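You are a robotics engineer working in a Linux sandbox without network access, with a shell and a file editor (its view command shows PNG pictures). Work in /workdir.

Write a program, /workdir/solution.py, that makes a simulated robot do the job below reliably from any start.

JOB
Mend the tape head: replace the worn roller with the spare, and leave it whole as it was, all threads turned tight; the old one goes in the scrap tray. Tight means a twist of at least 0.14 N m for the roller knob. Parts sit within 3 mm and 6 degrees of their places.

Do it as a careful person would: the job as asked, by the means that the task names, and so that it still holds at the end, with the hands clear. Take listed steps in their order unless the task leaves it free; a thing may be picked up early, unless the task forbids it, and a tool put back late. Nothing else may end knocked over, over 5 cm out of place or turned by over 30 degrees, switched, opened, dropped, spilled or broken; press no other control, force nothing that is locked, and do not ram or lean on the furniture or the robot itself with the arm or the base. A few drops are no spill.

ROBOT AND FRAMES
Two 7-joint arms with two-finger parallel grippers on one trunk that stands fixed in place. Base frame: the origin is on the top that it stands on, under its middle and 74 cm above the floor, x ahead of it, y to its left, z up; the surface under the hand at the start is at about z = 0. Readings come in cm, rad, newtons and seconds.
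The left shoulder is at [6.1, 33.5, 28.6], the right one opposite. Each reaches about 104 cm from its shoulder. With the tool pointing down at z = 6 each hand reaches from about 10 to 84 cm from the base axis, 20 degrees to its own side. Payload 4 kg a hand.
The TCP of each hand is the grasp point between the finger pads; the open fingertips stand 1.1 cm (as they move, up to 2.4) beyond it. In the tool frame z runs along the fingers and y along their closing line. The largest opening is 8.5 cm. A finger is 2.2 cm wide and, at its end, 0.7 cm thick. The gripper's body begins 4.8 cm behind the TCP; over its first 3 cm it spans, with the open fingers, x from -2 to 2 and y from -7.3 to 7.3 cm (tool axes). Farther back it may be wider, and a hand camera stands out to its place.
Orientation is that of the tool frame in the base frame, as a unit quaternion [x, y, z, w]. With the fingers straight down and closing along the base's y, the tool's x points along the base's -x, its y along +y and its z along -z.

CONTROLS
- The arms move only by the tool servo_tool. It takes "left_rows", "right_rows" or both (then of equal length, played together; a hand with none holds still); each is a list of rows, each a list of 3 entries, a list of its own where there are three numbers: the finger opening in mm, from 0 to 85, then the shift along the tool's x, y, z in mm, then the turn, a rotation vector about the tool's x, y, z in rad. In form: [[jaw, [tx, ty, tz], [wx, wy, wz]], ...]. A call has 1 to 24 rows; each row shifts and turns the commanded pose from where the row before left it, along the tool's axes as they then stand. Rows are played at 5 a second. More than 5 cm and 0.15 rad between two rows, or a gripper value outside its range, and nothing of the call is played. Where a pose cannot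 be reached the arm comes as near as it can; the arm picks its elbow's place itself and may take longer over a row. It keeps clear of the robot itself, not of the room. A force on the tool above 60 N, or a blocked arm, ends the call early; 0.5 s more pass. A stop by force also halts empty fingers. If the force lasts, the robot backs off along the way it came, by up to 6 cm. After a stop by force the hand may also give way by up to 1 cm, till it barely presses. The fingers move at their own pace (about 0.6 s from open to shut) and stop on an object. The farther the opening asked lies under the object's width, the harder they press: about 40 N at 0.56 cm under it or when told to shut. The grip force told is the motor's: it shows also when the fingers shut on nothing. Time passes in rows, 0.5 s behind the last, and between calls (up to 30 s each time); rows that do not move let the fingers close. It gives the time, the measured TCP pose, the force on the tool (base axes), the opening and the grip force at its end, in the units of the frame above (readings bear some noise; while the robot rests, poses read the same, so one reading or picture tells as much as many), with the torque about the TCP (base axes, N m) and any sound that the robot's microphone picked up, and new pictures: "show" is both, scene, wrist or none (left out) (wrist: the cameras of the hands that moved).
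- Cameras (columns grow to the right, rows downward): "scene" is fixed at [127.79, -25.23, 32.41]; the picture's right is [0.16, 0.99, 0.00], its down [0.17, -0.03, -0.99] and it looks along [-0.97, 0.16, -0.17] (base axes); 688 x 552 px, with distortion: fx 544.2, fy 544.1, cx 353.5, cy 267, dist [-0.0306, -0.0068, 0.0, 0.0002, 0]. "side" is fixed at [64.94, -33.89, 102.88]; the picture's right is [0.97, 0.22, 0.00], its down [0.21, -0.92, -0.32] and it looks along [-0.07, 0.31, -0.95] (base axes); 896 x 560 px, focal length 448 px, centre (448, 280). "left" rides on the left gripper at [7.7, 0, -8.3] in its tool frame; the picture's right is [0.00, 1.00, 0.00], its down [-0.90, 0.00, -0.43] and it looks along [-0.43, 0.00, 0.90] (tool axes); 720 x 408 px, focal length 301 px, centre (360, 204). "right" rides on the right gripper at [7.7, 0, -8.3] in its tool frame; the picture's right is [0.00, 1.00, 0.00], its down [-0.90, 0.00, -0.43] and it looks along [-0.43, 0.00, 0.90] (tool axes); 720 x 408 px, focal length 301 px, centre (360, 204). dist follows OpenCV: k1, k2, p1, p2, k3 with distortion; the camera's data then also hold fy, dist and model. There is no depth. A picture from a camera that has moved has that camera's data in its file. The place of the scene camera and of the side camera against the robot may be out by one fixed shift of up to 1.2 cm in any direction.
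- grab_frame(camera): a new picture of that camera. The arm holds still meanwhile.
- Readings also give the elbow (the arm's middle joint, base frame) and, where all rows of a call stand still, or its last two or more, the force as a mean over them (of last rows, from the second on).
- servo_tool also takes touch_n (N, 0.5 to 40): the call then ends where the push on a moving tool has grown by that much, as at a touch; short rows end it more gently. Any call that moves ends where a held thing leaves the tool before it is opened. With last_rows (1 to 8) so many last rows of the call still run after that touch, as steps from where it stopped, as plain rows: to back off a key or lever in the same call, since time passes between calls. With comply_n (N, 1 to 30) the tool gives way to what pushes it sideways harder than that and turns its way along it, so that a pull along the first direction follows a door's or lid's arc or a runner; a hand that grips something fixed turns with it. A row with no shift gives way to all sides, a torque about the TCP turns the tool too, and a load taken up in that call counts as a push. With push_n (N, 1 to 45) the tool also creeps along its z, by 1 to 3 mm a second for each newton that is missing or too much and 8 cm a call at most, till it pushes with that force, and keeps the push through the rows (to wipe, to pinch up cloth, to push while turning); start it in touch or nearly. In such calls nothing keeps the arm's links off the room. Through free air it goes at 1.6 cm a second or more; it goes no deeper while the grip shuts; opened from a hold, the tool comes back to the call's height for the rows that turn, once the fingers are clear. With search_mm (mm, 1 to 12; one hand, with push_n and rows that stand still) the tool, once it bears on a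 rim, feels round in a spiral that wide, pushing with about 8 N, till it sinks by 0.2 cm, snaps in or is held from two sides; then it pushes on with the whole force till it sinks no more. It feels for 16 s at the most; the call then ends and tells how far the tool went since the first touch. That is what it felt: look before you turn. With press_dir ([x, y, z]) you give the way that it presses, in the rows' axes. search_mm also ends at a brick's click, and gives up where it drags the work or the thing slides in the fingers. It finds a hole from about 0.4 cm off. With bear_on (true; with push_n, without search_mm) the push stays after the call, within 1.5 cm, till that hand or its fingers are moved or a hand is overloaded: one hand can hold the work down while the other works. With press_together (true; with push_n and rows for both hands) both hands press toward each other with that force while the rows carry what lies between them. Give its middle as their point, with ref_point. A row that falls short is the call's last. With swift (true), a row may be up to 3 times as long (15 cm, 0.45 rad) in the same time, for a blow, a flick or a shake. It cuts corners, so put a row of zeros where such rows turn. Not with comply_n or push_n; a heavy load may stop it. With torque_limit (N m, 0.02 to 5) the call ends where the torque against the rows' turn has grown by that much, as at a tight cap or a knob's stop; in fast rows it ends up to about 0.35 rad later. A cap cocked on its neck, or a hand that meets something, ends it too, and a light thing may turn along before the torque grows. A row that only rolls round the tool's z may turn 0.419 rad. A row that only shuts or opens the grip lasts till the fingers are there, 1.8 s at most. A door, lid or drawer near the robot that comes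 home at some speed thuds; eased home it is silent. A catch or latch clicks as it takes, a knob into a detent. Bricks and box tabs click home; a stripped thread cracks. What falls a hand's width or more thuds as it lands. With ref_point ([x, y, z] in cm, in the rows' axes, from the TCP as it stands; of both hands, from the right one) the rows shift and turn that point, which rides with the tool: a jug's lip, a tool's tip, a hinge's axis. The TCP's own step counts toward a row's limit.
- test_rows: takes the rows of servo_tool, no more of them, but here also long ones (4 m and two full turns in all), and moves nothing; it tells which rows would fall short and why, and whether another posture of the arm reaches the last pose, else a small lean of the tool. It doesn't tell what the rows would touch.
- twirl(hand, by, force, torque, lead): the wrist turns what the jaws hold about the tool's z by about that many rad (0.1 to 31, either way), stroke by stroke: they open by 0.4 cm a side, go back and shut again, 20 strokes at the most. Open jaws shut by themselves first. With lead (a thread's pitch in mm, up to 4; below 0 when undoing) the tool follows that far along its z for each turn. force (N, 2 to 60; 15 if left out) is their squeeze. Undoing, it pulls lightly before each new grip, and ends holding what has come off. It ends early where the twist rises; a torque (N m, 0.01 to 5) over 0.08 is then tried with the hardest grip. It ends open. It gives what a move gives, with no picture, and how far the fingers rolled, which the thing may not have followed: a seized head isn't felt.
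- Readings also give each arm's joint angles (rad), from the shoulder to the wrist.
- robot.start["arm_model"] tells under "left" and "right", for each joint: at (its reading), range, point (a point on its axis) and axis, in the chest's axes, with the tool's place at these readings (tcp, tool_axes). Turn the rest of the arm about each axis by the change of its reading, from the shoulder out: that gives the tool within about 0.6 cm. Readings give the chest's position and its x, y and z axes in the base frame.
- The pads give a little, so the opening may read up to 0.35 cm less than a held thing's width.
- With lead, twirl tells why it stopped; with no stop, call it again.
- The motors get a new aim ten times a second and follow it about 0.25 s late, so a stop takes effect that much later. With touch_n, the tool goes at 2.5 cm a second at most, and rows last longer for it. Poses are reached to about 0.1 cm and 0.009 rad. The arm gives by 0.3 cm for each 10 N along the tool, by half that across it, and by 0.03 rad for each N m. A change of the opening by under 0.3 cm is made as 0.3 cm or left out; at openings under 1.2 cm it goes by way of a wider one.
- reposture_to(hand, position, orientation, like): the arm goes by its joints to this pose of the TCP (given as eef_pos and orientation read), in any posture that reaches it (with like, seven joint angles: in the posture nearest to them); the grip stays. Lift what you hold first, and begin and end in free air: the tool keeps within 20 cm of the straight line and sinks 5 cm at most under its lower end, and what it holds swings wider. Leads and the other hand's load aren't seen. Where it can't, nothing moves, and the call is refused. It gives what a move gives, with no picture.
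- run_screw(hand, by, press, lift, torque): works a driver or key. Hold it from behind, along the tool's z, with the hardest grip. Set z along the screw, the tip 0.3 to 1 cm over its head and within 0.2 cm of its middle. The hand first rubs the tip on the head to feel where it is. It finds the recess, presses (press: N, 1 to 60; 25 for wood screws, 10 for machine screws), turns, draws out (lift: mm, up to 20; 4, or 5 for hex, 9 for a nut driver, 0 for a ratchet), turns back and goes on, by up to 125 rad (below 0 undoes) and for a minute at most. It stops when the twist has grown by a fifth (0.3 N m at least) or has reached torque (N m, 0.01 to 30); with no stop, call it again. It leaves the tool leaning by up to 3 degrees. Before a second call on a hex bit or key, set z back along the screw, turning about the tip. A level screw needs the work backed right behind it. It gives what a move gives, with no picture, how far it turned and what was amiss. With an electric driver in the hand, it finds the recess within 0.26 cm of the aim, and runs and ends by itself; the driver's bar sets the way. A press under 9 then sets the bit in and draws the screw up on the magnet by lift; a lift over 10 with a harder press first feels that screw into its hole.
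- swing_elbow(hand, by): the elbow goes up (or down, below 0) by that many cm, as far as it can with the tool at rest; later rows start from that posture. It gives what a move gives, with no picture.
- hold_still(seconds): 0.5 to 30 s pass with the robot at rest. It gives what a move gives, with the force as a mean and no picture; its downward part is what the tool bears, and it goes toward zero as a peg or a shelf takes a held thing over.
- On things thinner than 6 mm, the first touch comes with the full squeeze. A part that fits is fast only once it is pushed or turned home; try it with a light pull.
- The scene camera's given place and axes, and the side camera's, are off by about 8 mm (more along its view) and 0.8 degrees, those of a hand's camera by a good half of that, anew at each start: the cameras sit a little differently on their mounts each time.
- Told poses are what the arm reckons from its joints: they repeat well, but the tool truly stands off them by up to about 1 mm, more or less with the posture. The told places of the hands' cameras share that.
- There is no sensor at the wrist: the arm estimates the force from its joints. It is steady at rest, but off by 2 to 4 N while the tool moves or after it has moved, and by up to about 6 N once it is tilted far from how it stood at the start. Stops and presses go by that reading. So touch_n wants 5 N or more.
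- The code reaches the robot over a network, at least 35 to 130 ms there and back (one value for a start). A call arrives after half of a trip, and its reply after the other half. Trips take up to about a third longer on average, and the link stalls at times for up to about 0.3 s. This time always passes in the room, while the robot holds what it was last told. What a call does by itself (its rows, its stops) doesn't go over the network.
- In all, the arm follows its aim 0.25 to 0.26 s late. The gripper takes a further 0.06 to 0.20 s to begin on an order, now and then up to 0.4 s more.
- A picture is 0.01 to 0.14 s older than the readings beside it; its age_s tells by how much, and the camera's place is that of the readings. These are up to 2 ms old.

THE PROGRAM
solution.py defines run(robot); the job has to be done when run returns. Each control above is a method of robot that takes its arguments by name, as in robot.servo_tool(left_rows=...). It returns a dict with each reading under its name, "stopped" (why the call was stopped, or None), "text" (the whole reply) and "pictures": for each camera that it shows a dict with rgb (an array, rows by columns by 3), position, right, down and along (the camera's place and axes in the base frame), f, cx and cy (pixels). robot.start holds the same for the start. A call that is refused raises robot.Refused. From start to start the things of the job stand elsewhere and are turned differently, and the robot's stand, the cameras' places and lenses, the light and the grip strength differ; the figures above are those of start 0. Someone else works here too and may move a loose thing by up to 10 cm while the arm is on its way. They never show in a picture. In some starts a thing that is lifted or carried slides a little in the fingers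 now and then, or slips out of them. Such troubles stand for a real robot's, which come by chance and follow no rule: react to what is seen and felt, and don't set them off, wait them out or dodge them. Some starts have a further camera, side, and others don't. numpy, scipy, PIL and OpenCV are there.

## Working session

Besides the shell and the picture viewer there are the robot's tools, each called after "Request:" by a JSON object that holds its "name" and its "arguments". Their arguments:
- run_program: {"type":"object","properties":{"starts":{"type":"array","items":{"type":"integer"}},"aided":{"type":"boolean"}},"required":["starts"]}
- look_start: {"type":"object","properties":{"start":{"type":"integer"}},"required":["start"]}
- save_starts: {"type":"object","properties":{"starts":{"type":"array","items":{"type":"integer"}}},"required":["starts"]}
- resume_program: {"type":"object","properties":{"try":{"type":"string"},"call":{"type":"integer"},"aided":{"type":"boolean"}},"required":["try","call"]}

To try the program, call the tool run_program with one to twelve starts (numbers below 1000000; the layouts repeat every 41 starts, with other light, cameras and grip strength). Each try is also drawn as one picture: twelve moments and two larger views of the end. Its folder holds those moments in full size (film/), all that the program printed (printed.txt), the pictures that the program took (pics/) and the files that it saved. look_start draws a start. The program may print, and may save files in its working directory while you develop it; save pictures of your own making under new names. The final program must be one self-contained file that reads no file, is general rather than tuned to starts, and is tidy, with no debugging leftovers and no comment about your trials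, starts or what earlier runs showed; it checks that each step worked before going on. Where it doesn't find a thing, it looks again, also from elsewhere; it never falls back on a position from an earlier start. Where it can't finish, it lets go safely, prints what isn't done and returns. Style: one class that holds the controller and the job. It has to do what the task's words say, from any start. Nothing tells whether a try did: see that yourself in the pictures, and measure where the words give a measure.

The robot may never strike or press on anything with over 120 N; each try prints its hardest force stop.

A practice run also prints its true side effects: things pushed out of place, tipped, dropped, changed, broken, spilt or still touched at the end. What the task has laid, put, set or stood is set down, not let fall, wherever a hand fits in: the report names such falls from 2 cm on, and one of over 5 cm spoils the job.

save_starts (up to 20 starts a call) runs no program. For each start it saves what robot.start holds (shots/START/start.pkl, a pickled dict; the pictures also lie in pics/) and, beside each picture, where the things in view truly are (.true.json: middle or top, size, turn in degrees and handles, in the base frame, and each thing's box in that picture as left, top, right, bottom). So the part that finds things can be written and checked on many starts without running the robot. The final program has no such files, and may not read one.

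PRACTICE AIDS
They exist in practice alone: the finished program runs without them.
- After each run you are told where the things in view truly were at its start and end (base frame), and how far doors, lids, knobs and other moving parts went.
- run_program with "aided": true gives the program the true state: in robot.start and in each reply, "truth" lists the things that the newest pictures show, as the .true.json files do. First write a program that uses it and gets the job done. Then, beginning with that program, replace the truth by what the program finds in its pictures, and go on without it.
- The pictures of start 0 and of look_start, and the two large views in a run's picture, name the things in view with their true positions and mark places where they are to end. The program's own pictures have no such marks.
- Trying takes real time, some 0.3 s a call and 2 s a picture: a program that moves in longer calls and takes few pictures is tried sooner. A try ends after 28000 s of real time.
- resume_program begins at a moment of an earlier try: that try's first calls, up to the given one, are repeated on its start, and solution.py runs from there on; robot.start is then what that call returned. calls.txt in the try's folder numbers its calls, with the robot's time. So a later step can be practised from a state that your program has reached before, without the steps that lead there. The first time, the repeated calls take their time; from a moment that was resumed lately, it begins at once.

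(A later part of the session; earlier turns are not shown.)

```bash
cd /workdir && wc -l main.py && sed -n 1,420p main.py
```

```text
1132 main.py
"""Mends a tape head: the worn roller goes to the scrap tray and the spare takes its place.

Lengths are in cm and angles in rad. Everything is found with the hand cameras.
"""
from contextlib import suppress
from itertools import permutations, product
from types import SimpleNamespace

import cv2
import numpy as np
from scipy.ndimage import gaussian_filter1d
from scipy.optimize import least_squares
from scipy.spatial.transform import Rotation

UP = np.array([0.0, 0.0, 1.0])
AROUND = np.linspace(0, 2 * np.pi, 48, endpoint=False)

# The loose parts. A part's pose is the centre of its top and its axis. "grip" is the TCP's height
# over the top, "rings" the radii of the bright rings on its top and, if that differs, its foot, and
# "blend" the mix of red, green and blue in which they stand out. The coloured "body" reaches that
# far down and looks the same either way up; "outline" gives its circles as (depth, radius).
ROLLER = dict(width=4.0, length=5.0, grip=-1.5, rings=(0.872,), blend=(0, 0, 1),
              body=5.0, outline=((0.15, 1.97), (4.85, 1.97)))
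PARTS = {
    "knob": SimpleNamespace(width=2.85, length=1.7, grip=0.9, rings=(0.555, 0.86), blend=(1, -0.5, 0),
                            body=1.15, outline=((0, 1.1), (0.12, 1.43), (1.03, 1.43), (1.15, 1.1))),
    "spare": SimpleNamespace(**ROLLER),
    "worn roller": SimpleNamespace(**ROLLER),
}
ORANGE_BLEND = (0.3, 1, -1.3)
TRAY_LENGTH, TRAY_WIDTH, TRAY_RIM, TRAY_FLOOR = 15.0, 11.0, 3.0, 0.4
LEAFLET_HEIGHT = 27.0

# The tape head, from the worn roller's axle: x toward the wiping roller, y toward the plate.
ROLLER_SPACING = 17.0
SEAT, STUD_TOP, KNOB_TOP = 1.8, 7.7, 8.6
PITCH_MM = 1.0
TIGHT = 0.14
RED_ARMS = ((2.3, 4.6, 1.8), (14.7, 4.6, 1.8))
HUB = (8.5, 11.8, 8.0)
# Obstacles are upright cylinders: (x, y, radius, height).
HEAD_BODY = ((17, 0, 1.6, 8.6), (-1, 7.8, 0.8, 7.5), (18, 7.8, 0.8, 7.5), (8.5, 13.5, 4.7, 9.3),
             (3.6, 7.3, 1.2, 2.6), (13.4, 7.3, 1.2, 2.6), (0.3, 0.6, 1.5, 1.8), (1.8, 3.6, 1.6, 1.8),
             (15.2, 3.6, 1.6, 1.8), (-0.5, 6, 4.5, 0.8), (5.5, 6, 4, 0.8), (11.5, 6, 4, 0.8),
             (17.5, 6, 4.5, 0.8))
TRUNK = ((6, 33, 5.5, 35), (6, -33, 5.5, 35), (0, 0, 5, 10), (3.5, 0, 3, 10), (-2.5, 0, 4, 100))

# The arm. Fingers and hand are spheres (x, y, z, radius) in the tool frame; a finger's y counts
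# from its pad, and its last sphere is the room that it closes through.
UPPER_ARM, FOREARM, WRIST, FINGERTIPS = 42.1, 31.4, 31.0, 2.3
FINGER = ((0.55, 0.35, 1.5, 0.6), (-0.55, 0.35, 1.5, 0.6), (0.5, 0.6, 0.0, 0.8), (-0.5, 0.6, 0.0, 0.8),
          (0, 1.3, -1.8, 1.5), (0, 2.1, -4.0, 1.8), (0, -0.6, 1.5, 0.6))
HAND = ((0, 4.6, -6.8, 2.0), (0, -4.6, -6.8, 2.0), (0, 0, -7, 2.3), (0, 0, -11.5, 4.0), (7.2, 0, -10, 2.8),
        (0, 0, -17, 4.8), (0, 0, -21, 5.4), (0, 0, -25, 5.8), (0, 0, -31, 5.8))
TURNS = np.linspace(-2.2, 2.2, 45)
LEANS = np.linspace(-0.7, 1.4, 22)
OPEN_MM, PLAY_MM = 85.0, 16.0
ROOM, SLIDE = 1.8, 1.4

# Places to look from: (reach from the shoulder, bearing toward the other arm, lean).
LOOKOUTS = ((36, 0.75, -0.1), (41, 0.28, 0.0), (41, 0.28, 0.7), (55, 0.5, 0.7))
DETOURS = ((42, 0.7), (42, 0.0), (60, 0.4))
HIGH, HOVER, LOW = 42.0, 14.0, 8.0
CELLS = np.stack(np.meshgrid(np.arange(-15.0, 125), np.arange(-70.0, 70), indexing="ij"), -1)


class TapeHeadRepair:
    """The controller and the job. A step that goes wrong raises RuntimeError and is tried again."""

    def __init__(self, robot):
        self.robot = robot
        self.reading = robot.start
        self.hand = "right"
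        self.jaw = OPEN_MM
        self.held = None
        self.mount_error = {"left": np.zeros(6), "right": np.zeros(6)}
        self.span = {name: part.width for name, part in PARTS.items()}
        self.places = {}
        self.fixtures = list(TRUNK)
        self.dead_ends = []
        self.mat = self.axle = self.wiper = self.tray = None

    # ---------------------------------------------------------------- the job

    def run(self):
        steps = (("find the tape head, the spare and the tray", self.survey),
                 ("measure the tape head", self.measure_head),
                 ("unscrew the knob", self.unscrew_knob),
                 ("set the knob aside", self.park_knob),
                 ("put the worn roller in the tray", self.scrap_worn_roller),
                 ("fit the spare", self.fit_spare),
                 ("screw the knob tight", self.fit_knob))
        for index, (_, step) in enumerate(steps):
            if not self.attempt(step):
                print("Not done: " + "; ".join(text for text, _ in steps[index:]) + ".")
                break
        else:
            print("The tape head is mended.")
        self.attempt(self.withdraw)

    def attempt(self, step, tries=12):
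        for number in range(tries):
            try:
                if number:
                    self.back_off()
                step()
                return True
            except (RuntimeError, ValueError, cv2.error, self.robot.Refused) as trouble:
                print(f"{step.__name__}: {trouble}")
        return False

    def survey(self):
        """Looks the table over with both hands and picks the one that will do the work."""
        hands = ("left", "right")
        for self.hand in hands:
            self.move(self.level(self.pose()[0], HIGH))
        for self.hand in hands:
            self.unfold()
        views = []
        for turn in (0.0, 0.8, -0.8):
            for self.hand in hands:
                views += self.scan((turn,))
                self.travel(self.lookout(38, -0.95), 0.0, 0.0)
            head, self.tray = self.find_head(views), self.find_tray(views)
            spares = [place for view in views for place in self.sightings(view, "spare")]
            if head and self.tray and spares:
                break
        else:
            raise RuntimeError("not everything is in view")
        self.axle, self.wiper = head
        self.places["spare"] = max(spares, key=lambda a: sum(np.linalg.norm(a - b) < 3 for b in spares))
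        self.map_table(views)
        behind = self.on_head((ROLLER_SPACING / 2, 30, 0))
        self.hand = min(hands, key=lambda hand: np.linalg.norm(self.places["spare"] - self.shoulder(hand))
                        - np.linalg.norm(behind - self.shoulder(hand)))
        self.fixtures += [(*self.shoulder(hand)[:2], 7.5, 75) for hand in hands if hand != self.hand]

    def measure_head(self):
        """Finds the axle, and how the camera really sits on the hand, from several views of the knob."""
        sights = []
        for turn, height, shift in ((0, 21, 0), (1.5, 17, 3), (1.5, 12.5, 0), (0, 12.5, 0),
                                    (-1.5, 12.5, 0), (-1.5, 17, -3)):
            self.travel(self.level(self.axle + shift, height), turn, 0.0)
            view = self.look()
            ring = self.find_ring([view], "knob", self.level(self.axle, KNOB_TOP))
            if ring:
                sights.append((view, self.project(view, ring.top)))
                self.axle = self.level(self.cast(view, sights[-1][1], KNOB_TOP), 0)
        if len(sights) < 4:
            raise RuntimeError("the knob is not seen well")

        def misfit(x):
            errors = [self.project(self.mounted(view, x[:6]), x[6:]) - pixel for view, pixel in sights]
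            return np.r_[np.ravel(errors) / 0.5, x[:3] / 0.4, x[3:6] / 0.008, (x[8] - KNOB_TOP) / 0.05]

        fit = least_squares(misfit, np.r_[np.zeros(6), self.level(self.axle, KNOB_TOP)], loss="soft_l1")
        if np.abs(fit.fun[:2 * len(sights)]).mean() > 2:
            raise RuntimeError("the views of the knob disagree")
        self.mount_error[self.hand], self.axle = fit.x[:6], self.level(fit.x[6:], 0)
        self.hover(self.wiper)
        view = self.look()
        ring = self.find_ring([view], "knob", self.level(self.wiper, KNOB_TOP))
        if not ring:
            raise RuntimeError("the wiping roller is not seen")
        self.wiper = self.level(self.cast(view, self.project(view, ring.top), KNOB_TOP), 0)
        self.fixtures += [(*self.on_head((x, y, 0))[:2], radius, top) for x, y, radius, top in HEAD_BODY]
        self.places["knob"] = self.level(self.axle, KNOB_TOP - PARTS["knob"].length / 2)
        self.places["worn roller"] = self.axle

    def unscrew_knob(self):
        for _ in range(6):
            self.straddle_knob()
            self.act("twirl", hand=self.hand, by=-13.0, lead=-PITCH_MM)
            if self.gap() < PARTS["knob"].width + 0.4:
                break
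        else:
            raise RuntimeError("the knob does not come off")
        self.squeeze("knob")
        tcp = self.pose()[0]
        if self.move(tcp + 2.5 * UP, step=0.3, touch_n=10) and self.grips("knob"):
            raise RuntimeError("the knob is still on its thread")
        self.carry("knob", SimpleNamespace(top=self.pose()[0] - 0.5 * UP, axis=UP))

    def park_knob(self):
        if not self.holding():
            if np.linalg.norm((self.locate("knob").top - self.axle)[:2]) > 8:
                return
            self.pick("knob")
        self.set_aside()
        self.locate("knob")

    def scrap_worn_roller(self):
        name = "worn roller"
        self.locate_tray()
        if not self.holding():
            if self.places[name] is self.axle:
                self.pull_worn_roller()
            elif self.in_tray(self.locate(name)):
                return
            else:
                self.pick(name)
        self.carry_to(self.tray.centre + 3.5 * UP, LEANS)
        tray = self.find_tray([self.look()])
        if tray and np.linalg.norm(tray.centre - self.tray.centre) > 3:
            self.locate_tray()
            self.carry_to(self.tray.centre + 3.5 * UP, LEANS)
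        self.set_down(TRAY_FLOOR)
        self.locate_tray()
        if not self.in_tray(self.locate(name)):
            raise RuntimeError("the worn roller is not in the tray")

    def pull_worn_roller(self):
        """Draws the roller off its axle, with a lean of the hand that also reaches into the tray."""
        name, part = "worn roller", PARTS["worn roller"]
        top = self.level(self.axle, SEAT + part.length)
        place = top + part.grip * UP
        lean = self.stance(self.level(self.tray.centre, place[2])).lean
        stance = self.stance(place, self.opening(name), lean=lean, axle=False)
        self.reach(stance, self.opening(name))
        self.squeeze(name)
        if not self.grips(name):
            raise RuntimeError("the worn roller is not in the fingers")
        if self.move(place + 1.5 * UP, step=0.3, touch_n=12) and self.grips(name):
            raise RuntimeError("the worn roller is stuck")
        self.carry(name, SimpleNamespace(top=top + self.pose()[0] - place, axis=UP))
        self.move(place + 8 * UP, step=0.8)

    def fit_spare(self):
        name, part = "spare", PARTS["spare"]
        if not self.holding() and self.by_axle(name) and self.seated(self.locate(name)):
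            return
        self.fetch(name, 0.3)
        stance = self.stance(self.level(self.axle, SEAT + part.length + part.grip), self.opening(name),
                             lean=self.upright_lean(), axle=False, load=False)
        self.travel(stance.place + 10 * UP, stance.turn, stance.lean)
        self.align(STUD_TOP + 0.6)
        self.lower_to(SEAT - 0.3, 6)
        for _ in ("stud", "axle's shoulder"):
            if self.load_bottom() > STUD_TOP - 1.5:
                self.feel_in()
                self.lower_to(SEAT - 0.3, 6)
        if self.load_bottom() > SEAT + 0.4:
            self.lower_to(SEAT - 0.3, 14, comply_n=4)
        self.measure_load()
        if self.load_bottom() > SEAT + 1.5:
            raise RuntimeError("the spare does not go on the axle")
        self.release()
        if not self.seated(self.locate(name)):
            raise RuntimeError("the spare is not seated")

    def fit_knob(self):
        on_stud = not self.holding() and self.by_axle("knob") and self.on_axle(self.locate("knob"))
        if not (on_stud or self.start_thread(feel=False) or self.start_thread(feel=True)):
            raise RuntimeError("the thread has not caught")
        for _ in range(6):
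            self.straddle_knob()
            if self.act("twirl", hand=self.hand, by=13.0, lead=PITCH_MM, torque=0.3):
                break
        twist = self.snug_knob()
        knob = self.locate("knob")
        if not self.on_axle(knob) or knob.top[2] > KNOB_TOP + 0.2:
            raise RuntimeError("the knob is not down on its seat")
        if twist < 1.5 * TIGHT:
            raise RuntimeError("the knob is not tight")
        print(f"The knob held a twist of {twist:.2f} N m.")

    def start_thread(self, feel):
        """Sets the knob on the stud and turns it; tells by a light pull whether the thread has caught."""
        self.fetch("knob", 0.1)
        self.travel(self.level(self.axle, 13.0), 1.5, 0.0)
        self.align(STUD_TOP + 0.4)
        self.lower_to(STUD_TOP - 1.0, 5)
        if feel:
            self.feel_in()
        self.play([0.2] * 15, push_n=4)
        tcp = self.pose()[0]
        self.move(tcp + 0.8 * UP, step=0.1, touch_n=8)
        self.check_load()
        if self.pose()[0][2] > tcp[2] + 0.35:
            self.move(tcp + 2.5 * UP)
            return False
        self.set_jaw(self.opening("knob"))
        self.held, self.places["knob"] = None, self.level(self.axle, KNOB_TOP - PARTS["knob"].length / 2)
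        return True

    def snug_knob(self):
        """Turns the knob against its stop in small steps and returns the twist that it bore."""
        self.straddle_knob()
        self.squeeze("knob")
        twists = []
        while len(twists) < 30 and self.grips("knob") and (len(twists) < 4 or np.mean(twists[-4:]) < 2.5 * TIGHT):
            self.play([0.03])
            twists.append(self.reading[self.hand + "_torque"][2])
        self.set_jaw(self.opening("knob"))
        return max((np.mean(twists[k:k + 4]) for k in range(len(twists) - 3)), default=0.0)

    def straddle_knob(self):
        """Brings the open fingers round the knob on the axle."""
        place = self.level(self.axle, KNOB_TOP + PARTS["knob"].grip)
        if np.linalg.norm(self.pose()[0] - place) > 1.5:
            stance = SimpleNamespace(place=place, turn=0.0, lean=0.0)
            self.reach(stance, self.opening("knob"))
        self.set_jaw(self.opening("knob"))
        self.follow(self.way(place, 0.0, 0.0))
        self.settle(place, self.attitude(place, 0.0, 0.0))

    def withdraw(self):
        """Leaves the hand empty and clear of the work."""
        if self.holding() and not self.attempt(self.set_aside, tries=3) and self.holding():
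            self.lower_to(-4.0, 6)
            self.release()
        self.back_off()
        self.travel(self.lookout(41, 0.0), 0.0, 0.0)

    def by_axle(self, name):
        return np.linalg.norm((self.places[name] - self.axle)[:2]) < 4

    def on_axle(self, pose):
        return np.linalg.norm((pose.top - self.axle)[:2]) < 0.35 and pose.axis[2] > np.cos(0.15)

    def seated(self, pose):
        return self.on_axle(pose) and abs(pose.top[2] - PARTS["spare"].length - SEAT) < 0.3

    def in_tray(self, pose):
        offset = np.abs((self.middle("worn roller", pose) - self.tray.centre) @ self.tray.axes)
        return offset[0] < TRAY_LENGTH / 2 - 1 and offset[1] < TRAY_WIDTH / 2 - 1 and offset[2] < 3.5

    # ---------------------------------------------------------------- picking up and setting down

    def fetch(self, name, most_lean):
        """Takes a part so that it is upright while the hand leans by no more than most_lean."""
        for _ in range(6):
            if not self.holding():
                self.pick(name)
            if self.measure_load() and -self.held.axis[2] >= np.cos(most_lean) and not self.rides_high():
                return
            self.set_aside()
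        raise RuntimeError(f"the {name} cannot be taken upright")

    def pick(self, name):
        """Takes a loose part, standing or fallen, and looks again on the way in case it has moved."""
        for _ in range(5):
            pose = self.locate(name)
            stance, self.span[name] = self.grasp_stance(name, pose)
            axes = self.attitude(stance.place, stance.turn, stance.lean)
            self.set_jaw(stance.opening)
            self.travel(stance.place + 6 * UP, stance.turn, stance.lean)
            if self.has_moved(name, pose):
                continue
            if self.move(stance.place, step=0.5, touch_n=8):
                self.dead_ends.append((stance.place, axes))
            else:
                self.settle(stance.place, axes)
                if not self.has_moved(name, pose):
                    return self.lift(name, pose)
            self.move(stance.place + 6 * UP)
        raise RuntimeError(f"the fingers do not get round the {name}")

    def lift(self, name, pose):
        """Closes gently, so that the part centres itself, and squeezes once it is off the table."""
        tcp = self.pose()[0]
        self.set_jaw(10 * self.span[name] + 5)
        self.set_jaw(10 * self.span[name] - 2)
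        by_tray = np.linalg.norm(tcp - self.tray.centre) < TRAY_LENGTH
        if self.gap() > self.span[name] + (0.1 if by_tray else 1.0):
            self.dead_ends.append(self.pose())
            raise RuntimeError(f"the fingers close on more than the {name}")
        self.carry(name, pose)
        self.move(tcp + 0.6 * UP, step=0.3)
        self.squeeze(name)
        self.move(tcp + 3 * UP, step=1.0)
        self.check_load()

    def grasp_stance(self, name, pose):
        """The best stance at a part, and the span gripped. A fallen part is taken so that a lean can right it."""
        part = PARTS[name]
        place = pose.top - pose.axis * part.body / 2
        tip = np.arccos(np.clip(pose.axis[2], -1, 1))
        heading = np.arctan2(pose.axis[1], pose.axis[0]) - self.bearing(place)
        ahead, left, back, right = self.wrap(heading + AROUND[::12])
        # A grasp is (what speaks against it, shift along the axis, turns, lean, depth, span).
        by_ends = (1.5, (part.body - part.length) / 2, (left, right), 0.0, 1.0, part.length)
        if tip < 0.2:
            place = pose.top + part.grip * UP
            grasps = [(0, 0, TURNS, 0.0, 0.0, part.width), (1.5, 0, TURNS, 0.0, 1.3, part.width)]
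        elif tip > np.pi - 0.2:
            grasps = [(0, 0, TURNS, -0.6, 1.0, part.width)]
        elif name == "knob":
            grasps = [(0, 0, (ahead,), max(-tip, -0.6), 1.0, part.width),
                      (0, 0, (back,), min(tip, 1.0), 1.0, part.width), by_ends]
        else:
            grasps = [(abs(shift) / 2, shift, (ahead, back), lean, 1.0, part.width)
                      for shift in (0, 1.6, -1.6) for lean in ((-0.6, 1.0) if name == "spare" else (0.0,))]
            grasps.append(by_ends)
        options = []
        for (against, shift, turns, lean, depth, span), play in product(grasps, (PLAY_MM, PLAY_MM / 2)):
            stance = self.stance(place + shift * pose.axis, 10 * span + play, turns, lean=lean, depth=depth,
                                 ignore=name, axle=not self.on_axle(pose), needed=False)
            if stance.room > -0.6:
                options.append((stance.score - against - (PLAY_MM - play) / 10, stance, span))
        if not options:
            raise RuntimeError(f"the hand cannot get to the {name}")
        return max(options, key=lambda option: option[0])[1:]

    def has_moved(self, name, pose):
        """Whether the mat shows well inside the part's outline."""
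        points = self.outline(name, pose.top, pose.axis)
        inward = points.mean(0) - points
        points += 0.6 * inward / np.linalg.norm(inward, axis=1, keepdims=True)
        return self.sample(self.look(), "mat", points).mean() > 0.05

    def reach(self, stance, opening):
        self.set_jaw(opening)
        self.travel(stance.place + 5 * UP, stance.turn, stance.lean)
        if self.move(stance.place, step=0.5, touch_n=8):
            raise RuntimeError("the fingers meet something")
        self.settle(stance.place, self.attitude(stance.place, stance.turn, stance.lean))

    def set_aside(self):
        """Sets the held part down on open mat nearby, upright if the hand can lean that far."""
```

```bash
cd /workdir && sed -n 420,800p main.py
```

```text
        """Sets the held part down on open mat nearby, upright if the hand can lean that far."""
        self.check_load()
        lean = self.upright_lean()
        cells = CELLS[::2, ::2][cv2.distanceTransform(self.mat, cv2.DIST_L2, 5)[::2, ::2] > 6]
        things = self.obstacles()
        room = (np.linalg.norm(cells[:, None] - things[:, :2], axis=2) - things[:, 2]).min(1)
        reach = np.linalg.norm(cells - self.shoulder()[:2], axis=1)
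        cost = np.linalg.norm(cells - self.pose()[0][:2], axis=1) + 3 * np.maximum(12 - room, 0)
        usable = (room > 6) & (reach > 34) & (reach < 65) & (cells[:, 0] > self.shoulder()[0] + 3)
        for spot in self.level(cells[usable][np.argsort(cost[usable])], 2.0):
            if self.stance(spot, leans=(lean,), lean=lean, load=False, needed=False).score > 0.9:
                self.carry_to(spot, (lean,))
                return self.set_down(0.0)
        raise RuntimeError("there is no free place on the mat")

    def carry_to(self, spot, leans):
        """Brings the held part over a spot that the TCP can go down to, as nearly upright as the leans allow."""
        name = self.held.name
        stance = self.stance(spot, self.opening(name), leans=leans, lean=self.upright_lean(), load=False)
        axes = self.attitude(stance.place, stance.turn, stance.lean)
        middle = axes @ self.middle(name, self.held)
        self.travel(self.level(spot - middle, LOW), stance.turn, stance.lean)

    def set_down(self, floor):
        name = self.held.name
        self.measure_load()
        if not self.lower_to(floor - 4.0, 6):
            raise RuntimeError(f"the {name} does not touch down")
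        doubt = 1.2 if self.measure_load() else 2.0
        tcp, axes = self.pose()
        if min(self.load_bottom(), (tcp + FINGERTIPS * axes[:, 2])[2]) > floor + doubt:
            raise RuntimeError(f"something is under the {name}")
        self.release()

    def align(self, height):
        """Holds the part upright with its foot over the axle, going by how it really sits in the fingers."""
        name = self.held.name
        for _ in range(8):
            if not self.measure_load():
                raise RuntimeError(f"the {name} is not seen in the fingers")
            if self.rides_high():
                raise RuntimeError(f"the {name} has slid up in the fingers")
            tcp, axes = self.pose()
            top, axis = self.load_pose()
            righting = np.cross(axis, UP)
            if np.linalg.norm(righting) < (0.06 if name == "knob" else 0.015):
                righting, axis = np.zeros(3), UP
            foot = top - axis * PARTS[name].length
            goal = self.level(self.axle, height)
            if not righting.any() and np.linalg.norm((goal - foot)[:2]) < 0.06 and abs(height - foot[2]) < 0.2:
                return
            if np.linalg.norm((goal - foot)[:2]) > 0.5:
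                goal[2] = max(height + 0.8, foot[2])
            righted = Rotation.from_rotvec(righting).as_matrix()
            self.move(goal + righted @ (tcp - foot), righted @ axes, step=0.5, touch_n=8)

    def feel_in(self):
        """Rubs the held part round on the pin under it till its bore slips over."""
        self.play([0.0] * 3, push_n=5, search_mm=5, press_dir=(-UP @ self.pose()[1]).tolist())
        self.check_load()

    def lower_to(self, height, force, **options):
        """Lowers the held part's bottom to a height; tells whether it touched something on the way."""
        touched = self.move(self.pose()[0] + (height - self.load_bottom()) * UP, step=0.2, touch_n=force, **options)
        self.check_load()
        return touched

    def release(self):
        name = self.held.name
        top, axis = self.load_pose()
        self.set_jaw(10 * self.span[name] + 4)
        self.set_jaw(self.opening(name))
        self.held, self.places[name] = None, top - axis * PARTS[name].length / 2
        self.move(self.pose()[0] + 6 * UP, step=1.5)

    def back_off(self):
        """Frees the hand after a mishap; it keeps a part that comes up with it, and lets go of anything else."""
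        self.act("hold_still", seconds=1.0)
        if not self.holding():
            self.set_jaw(min(max(10 * self.gap() + 14, 45), OPEN_MM))
        if self.pose()[0][2] < HOVER:
            with suppress(RuntimeError):
                self.move(self.level(self.pose()[0], HOVER), step=0.5, touch_n=15)
        if self.pose()[0][2] < HOVER - 1 and self.holding():
            self.dead_ends.append(self.pose())
            self.release()
        self.unwind()

    # ---------------------------------------------------------------- the part in the fingers

    def opening(self, name):
        return 10 * self.span[name] + PLAY_MM

    def squeeze(self, name):
        self.set_jaw(max(10 * self.span[name] - 8, 12))

    def gap(self):
        return self.reading[self.hand + "_finger_gap"]

    def grips(self, name):
        """Whether something of the part's size keeps the fingers from closing."""
        return max(self.span[name] - 0.45, self.jaw / 10 + 0.3) < self.gap() < self.span[name] + 1.1

    def carry(self, name, pose):
        """Notes a part's pose in the tool frame. A roller's top is the end that is easier to turn up."""
        tcp, axes = self.pose()
        if name != "knob" and pose.axis @ axes @ (0.27, 0, -0.96) < 0:
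            pose = self.turned_over(pose, PARTS[name].length)
        self.held = SimpleNamespace(name=name, top=(pose.top - tcp) @ axes, axis=pose.axis @ axes)
        self.places.pop(name, None)

    def holding(self):
        """Whether a part is still held; one that has slipped out is taken to be under the hand."""
        if self.held and not self.grips(self.held.name):
            self.places[self.held.name] = self.level(self.pose()[0], 2.0)
            self.held = None
        return self.held is not None

    def check_load(self):
        if not self.holding():
            raise RuntimeError("the part is no longer in the fingers")

    def load_pose(self):
        tcp, axes = self.pose()
        return tcp + axes @ self.held.top, axes @ self.held.axis

    def load_bottom(self):
        part, (top, axis) = PARTS[self.held.name], self.load_pose()
        foot = top - part.length * axis + part.rings[-1] * self.spokes(axis, AROUND)
        return np.vstack([self.outline(self.held.name, top, axis), foot])[:, 2].min()

    def upright_lean(self):
        """The lean of the hand, of those that it can take, at which the held part is nearest to upright."""
        x, y, z = self.held.axis
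        return np.clip(np.arctan2(x, -z), -0.6, 1.15) if abs(y) < 0.7 else 0.0

    def rides_high(self):
        """Whether the part sits so deep in the hand that the fingertips would land before it."""
        return self.held.top[2] < PARTS[self.held.name].grip - 0.65

    def measure_load(self):
        self.check_load()
        name, (top, axis) = self.held.name, self.load_pose()
        middle = top - axis * PARTS[name].length / 2
        pose = self.find_end([self.look()], name, middle, axis)
        if pose and np.linalg.norm(self.middle(name, pose) - middle) < 3:
            self.carry(name, pose)
            return True
        return False

    # ---------------------------------------------------------------- finding things

    def locate(self, name):
        """A loose part's pose: looked for where it was last seen, then from further and further away."""
        for guess in self.guesses(name):
            pose = self.inspect(name, guess)
            if pose:
                self.places[name] = self.middle(name, pose)
                self.unwind()
                return pose
        raise RuntimeError(f"the {name} is nowhere to be seen")

    def guesses(self, name):
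        yield self.places[name]
        self.hover(self.places[name], 2 * HOVER)
        yield from self.sightings(self.look(), name)
        for view in self.scan((0.0, 0.8, -0.8)):
            yield from self.sightings(view, name)

    def inspect(self, name, guess):
        """Measures a part from several sides: by its ring if it stands, else by its outline."""
        around = Rotation.from_rotvec(self.bearing(guess) * UP)
        self.set_jaw(OPEN_MM)
        views, patches, misses = [], [], 0
        for offset in ((0, 4, 0), (0, -4, 0), (-6, 0, 0), (5, 0, 0), (0, -9, 0), (0, 9, 0)):
            if len(views) < 3 and misses < 3 and self.hover(guess + around.apply(offset)):
                view = self.look()
                near = [patch for patch in self.patches(view, name, guess[2]) if np.linalg.norm(patch.place - guess) < 3]
                if not near:
                    misses += 1
                    continue
                views.append(view)
                patches.append(max(near, key=lambda patch: len(patch.pixels)))
                if len(views) == 2 and (pose := self.find_end(views, name, guess)):
                    return pose
        pose = self.fit_outline(views, name, patches) if len(views) > 1 else None
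        return pose and (self.find_end(views, name, self.middle(name, pose)) or pose)

    def locate_tray(self):
        for _ in range(4):
            centre = self.tray.centre
            self.hover(centre, HOVER + 4)
            tray = self.find_tray([self.look()]) or next(
                filter(None, (self.find_tray([view]) for view in self.scan((0.0, 0.8, -0.8)))), None)
            if not tray:
                break
            self.tray = tray
            if np.linalg.norm(tray.centre - centre) < 2.5:
                return
        raise RuntimeError("the tray is not found")

    def find_head(self, views):
        """Two knobs the right way apart, with the red arms and the hub behind and a brown roller under the first."""
        knobs = [patch.place for view in views for patch in self.patches(view, "knob", KNOB_TOP - 0.3)]
        best, best_score = None, 4
        for first, second in permutations(knobs, 2):
            if abs(np.linalg.norm(second - first) - ROLLER_SPACING) < 1.5:
                pair = self.level(first, 0), self.level(second, 0)
                score = 0
                for view in views:
                    toward = self.level(view.at - first, 0)
                    flank = self.level(first, 4.5) + 2 * toward / np.linalg.norm(toward)
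                    marks = [("red", self.on_head(point, *pair)) for point in RED_ARMS]
                    marks += [("dark", self.on_head(HUB, *pair)), ("worn roller", flank),
                              ("knob", first), ("knob", second)]
                    hits = sum(self.sample(view, colour, point) for colour, point in marks)
                    score += hits if hits >= 3 else 0
                if score > best_score:
                    best, best_score = pair, score
        return best

    def find_tray(self, views):
        """The tray-sized rectangle that covers the most red and the least mat."""
        cells = self.level(CELLS, TRAY_RIM / 2)
        red, mat = (np.float32(np.any([self.sample(view, colour, cells) for view in views], 0)) for colour in ("red", "mat"))
        offsets = np.stack(np.meshgrid(*[np.arange(-12, 13)] * 2, indexing="ij"), -1)
        best, best_score = None, 0.35 * TRAY_LENGTH * TRAY_WIDTH
        for heading in np.linspace(0, np.pi, 24, endpoint=False):
            axes = Rotation.from_rotvec(heading * UP).as_matrix()
            beyond = (np.abs(offsets @ axes[:2, :2]) - (TRAY_LENGTH / 2, TRAY_WIDTH / 2)).max(-1)
            inside = np.float32(np.clip(0.5 - beyond, 0, 1))
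            score = cv2.filter2D(red - mat * (1 - red), -1, inside) - cv2.filter2D(red, -1, (beyond < 2) - inside)
            if score.max() > best_score:
                best_score = score.max()
                best = SimpleNamespace(centre=self.level(CELLS[score == best_score][0], 0), axes=axes)
        return best

    def map_table(self, views):
        """Notes where the mat is bare, and fences off the leaflet: the broad pale patch that hides it."""
        cells = self.level(CELLS, 0)
        mat, pale = (np.uint8(np.any([self.sample(view, colour, cells) for view in views], 0)) for colour in ("mat", "pale"))
        outlines, _ = cv2.findContours(cv2.morphologyEx(mat, cv2.MORPH_OPEN, np.ones((5, 5))),
                                       cv2.RETR_EXTERNAL, cv2.CHAIN_APPROX_SIMPLE)
        table = cv2.fillConvexPoly(np.zeros_like(mat), cv2.convexHull(max(outlines, key=cv2.contourArea)), 1)
        self.mat = mat & table
        hidden = pale & table & (1 - mat)
        core = cv2.morphologyEx(hidden, cv2.MORPH_OPEN, cv2.getStructuringElement(cv2.MORPH_ELLIPSE, (13, 13)))
        leaflet = hidden & cv2.dilate(core, np.ones((5, 5))) > 0
        plate = np.linalg.norm(cells - self.on_head((ROLLER_SPACING / 2, 5, 0)), axis=2) < 14.5
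        self.fixtures += [(x, y, 1.0, LEAFLET_HEIGHT) for x, y in CELLS[::2, ::2][(leaflet & ~plate)[::2, ::2]]]

    def sightings(self, view, name):
        """Places of the patches that may be this part and not a print of it; the nearest to its last place first."""
        patches = self.patches(view, name, PARTS[name].length / 2)
        if name not in self.places:
            return [patch.place for patch in patches if patch.mat_around > 0.15]
        off_mat = np.array([self.places[name], self.tray.centre, self.on_head((ROLLER_SPACING / 2, 5, 0))])
        found = [patch.place for patch in patches
                 if patch.mat_around > 0.15 or np.linalg.norm(off_mat - patch.place, axis=1).min() < 14]
        return sorted(found, key=lambda place: np.linalg.norm(place - self.places[name]))

    def patches(self, view, name, height):
        """The patches of a part's colour that are about its size if they lie at this height."""
        count, labels, stats, centres = cv2.connectedComponentsWithStats(view.masks[name])
        found = []
        for label in range(1, count):
            place = self.cast(view, centres[label], height)
            depth = (place - view.at) @ view.axes[:, 2]
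            width = np.sqrt(stats[label, cv2.CC_STAT_AREA] * 4 / np.pi) * depth / view.f
            other_knob = "knob" in self.places and np.linalg.norm(
                self.cast(view, centres[label], KNOB_TOP - 0.3)[:2] - self.wiper[:2]) < 1.5 and name == "knob"
            if 0.55 < width / PARTS[name].width < 2.2 and depth < 110 and not other_knob:
                patch = np.uint8(labels == label)
                around = cv2.dilate(patch, np.ones((11, 11))) > cv2.dilate(patch, np.ones((5, 5)))
                found.append(SimpleNamespace(place=place, pixels=np.argwhere(patch)[:, ::-1],
                                             mat_around=view.masks["mat"][around].mean()))
        return found

    def find_end(self, views, name, middle, axis=UP):
        """A part's pose from the ring on the end that faces the camera. Unless held, it has to stand on end."""
        part = PARTS[name]
        facing = np.copysign(1, (views[0].at - middle) @ axis) * axis
        for end in range(len(part.rings))[::1 if facing @ axis > 0 else -1]:
            ring = self.find_ring(views, name, middle + part.length / 2 * facing, facing, end)
            if ring and (self.held or ring.axis[2] > np.cos(0.2)):
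                pose = ring if self.held else SimpleNamespace(top=ring.top, axis=UP)
                return self.turned_over(pose, part.length) if end else pose
        return None

    def find_ring(self, views, name, top, axis=UP, end=0):
        """Fits the ring on an end of a part near the given pose; of a held spare also the far rim."""
        part, radius = PARTS[name], PARTS[name].rings[end]

        def edge_on(centre, normal):
            sight = views[0].at - centre
            return normal @ sight < 0.38 * np.linalg.norm(sight)

        def offsets(point):
            errors = [self.project(view, point) - hole for view, hole in zip(views, holes)]
            return np.r_[np.ravel(errors), 0.3 * (point - top)]

        def unpack(x):
            tilt = Rotation.from_rotvec(x[3:5] @ self.spokes(axis, np.array([0, np.pi / 2])))
            return start + x[:3], tilt.apply(axis), x[5]

        def misfit(x, edges):
            centre, normal, size = unpack(x)
            errors = [[(size - radius) / 2]]
            for view, depth, rim, rays in edges:
                middle = centre - depth * normal - view.at
                hits = rays * (middle @ normal / (rays @ normal))[:, None]
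                errors.append(np.linalg.norm(hits - middle, axis=1) * (1 if rim else radius / size) - (rim or radius))
            return np.concatenate(errors)

        holes = [self.find_hole(view, name, top, radius * self.spokes(axis, AROUND)) for view in views]
        if edge_on(top, axis) or any(hole is None for hole in holes):
            return None
        start, x = least_squares(offsets, top).x, np.r_[np.zeros(5), radius]
        for stage in range(5):
            centre, normal, size = unpack(x)
            spokes = self.spokes(normal, AROUND)
            edges = [(view, 0, None, self.edge_rays(view, centre, size * spokes, part.blend)) for view in views]
            outward = spokes @ (views[0].at - centre)
            if name == "spare" and self.held and stage >= 3 and outward.max() > part.width:
                rim = spokes[np.argsort(outward)[-15:]] * part.width / 2
                rays = self.edge_rays(views[0], centre - part.length * normal, rim, ORANGE_BLEND)
                edges.append((views[0], part.length, part.width / 2, rays))
            fit = least_squares(misfit, x, args=(edges,), loss="cauchy", f_scale=0.02)
            x = fit.x
        centre, normal, size = unpack(x)
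        sound = np.median(np.abs(fit.fun)) < 0.03 and len(fit.fun) >= 20 * len(views)
        if sound and abs(size / radius - 1) < 0.12 and not edge_on(centre, normal):
            return SimpleNamespace(top=centre, axis=normal)
        return None

    def find_hole(self, view, name, centre, spokes):
        """The pixel near a ring's centre round which the part's colour leaves a hole of the ring's shape."""
        expected = self.project(view, centre)
        rim = self.project(view, centre + spokes) - expected
        span = int(min(np.abs(rim).max(), 50)) * 2
        hole, face = (cv2.fillConvexPoly(np.zeros((2 * span + 1,) * 2, np.float32), np.int32(scale * rim + span + 0.5), 1)
                      for scale in (1.0, 1.7))
        kernel = (face - hole) / max((face - hole).sum(), 1) - hole / max(hole.sum(), 1)
        match = cv2.filter2D(np.float32(view.masks[name]), -1, kernel)
        near = cv2.circle(np.zeros(match.shape, np.uint8), np.int32(expected).tolist(), 3 * span, 1, -1)
        _, best, _, pixel = cv2.minMaxLoc(match, near)
        return np.array(pixel, float) if best > 0.55 else None

    def edge_rays(self, view, centre, spokes, blend):
        """Rays to where the blend of colours falls off near the end of each spoke."""
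        steps = np.linspace(0.65, 1.35, 41)
        pixels = np.float32(self.project(view, centre + spokes[:, None] * steps[:, None]))
        profiles = cv2.remap(view.rgb @ np.float32(blend), pixels[..., 0], pixels[..., 1], cv2.INTER_CUBIC,
                             borderMode=cv2.BORDER_REPLICATE)
        fall = -gaussian_filter1d(profiles, 2, axis=1, order=1, mode="nearest")
        strength = fall.max(1)
        weights = np.clip(fall - 0.6 * strength[:, None], 1e-9, None)
        rays = centre + spokes * (weights @ steps / weights.sum(1))[:, None] - view.at
        return rays[strength >= 0.4 * np.percentile(strength, 75)]

    def fit_outline(self, views, name, patches):
        """The pose, over the table, at which the part's outline matches its patch in every view."""
        body = PARTS[name].body
        directions = np.stack([np.cos(AROUND[::3]), np.sin(AROUND[::3])])
        extents = [(patch.pixels @ directions).max(0) for patch in patches]

        def unpack(x):
            axis = Rotation.from_euler("ZY", x[3:]).apply(UP)
            return x[:3] + axis * body / 2, axis

        def misfit(x):
            points = self.outline(name, *unpack(x))
            errors = [(self.project(view, points) @ directions).max(0) for view in views] - np.array(extents)
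            return np.r_[np.ravel(errors), [30 * min(points[:, 2].min(), 0)] * 8]

        def hub_shows(pose):
            hub = pose.top - 1.45 * pose.axis + 0.6 * self.spokes(pose.axis, AROUND)
            return sum(2 * self.sample(view, "brass", hub).sum() + self.sample(view, name, hub).sum() for view in views)

        middle = np.mean([patch.place for patch in patches], 0)
        fit = min((least_squares(misfit, np.r_[middle, heading, tip], loss="soft_l1", max_nfev=30)
```

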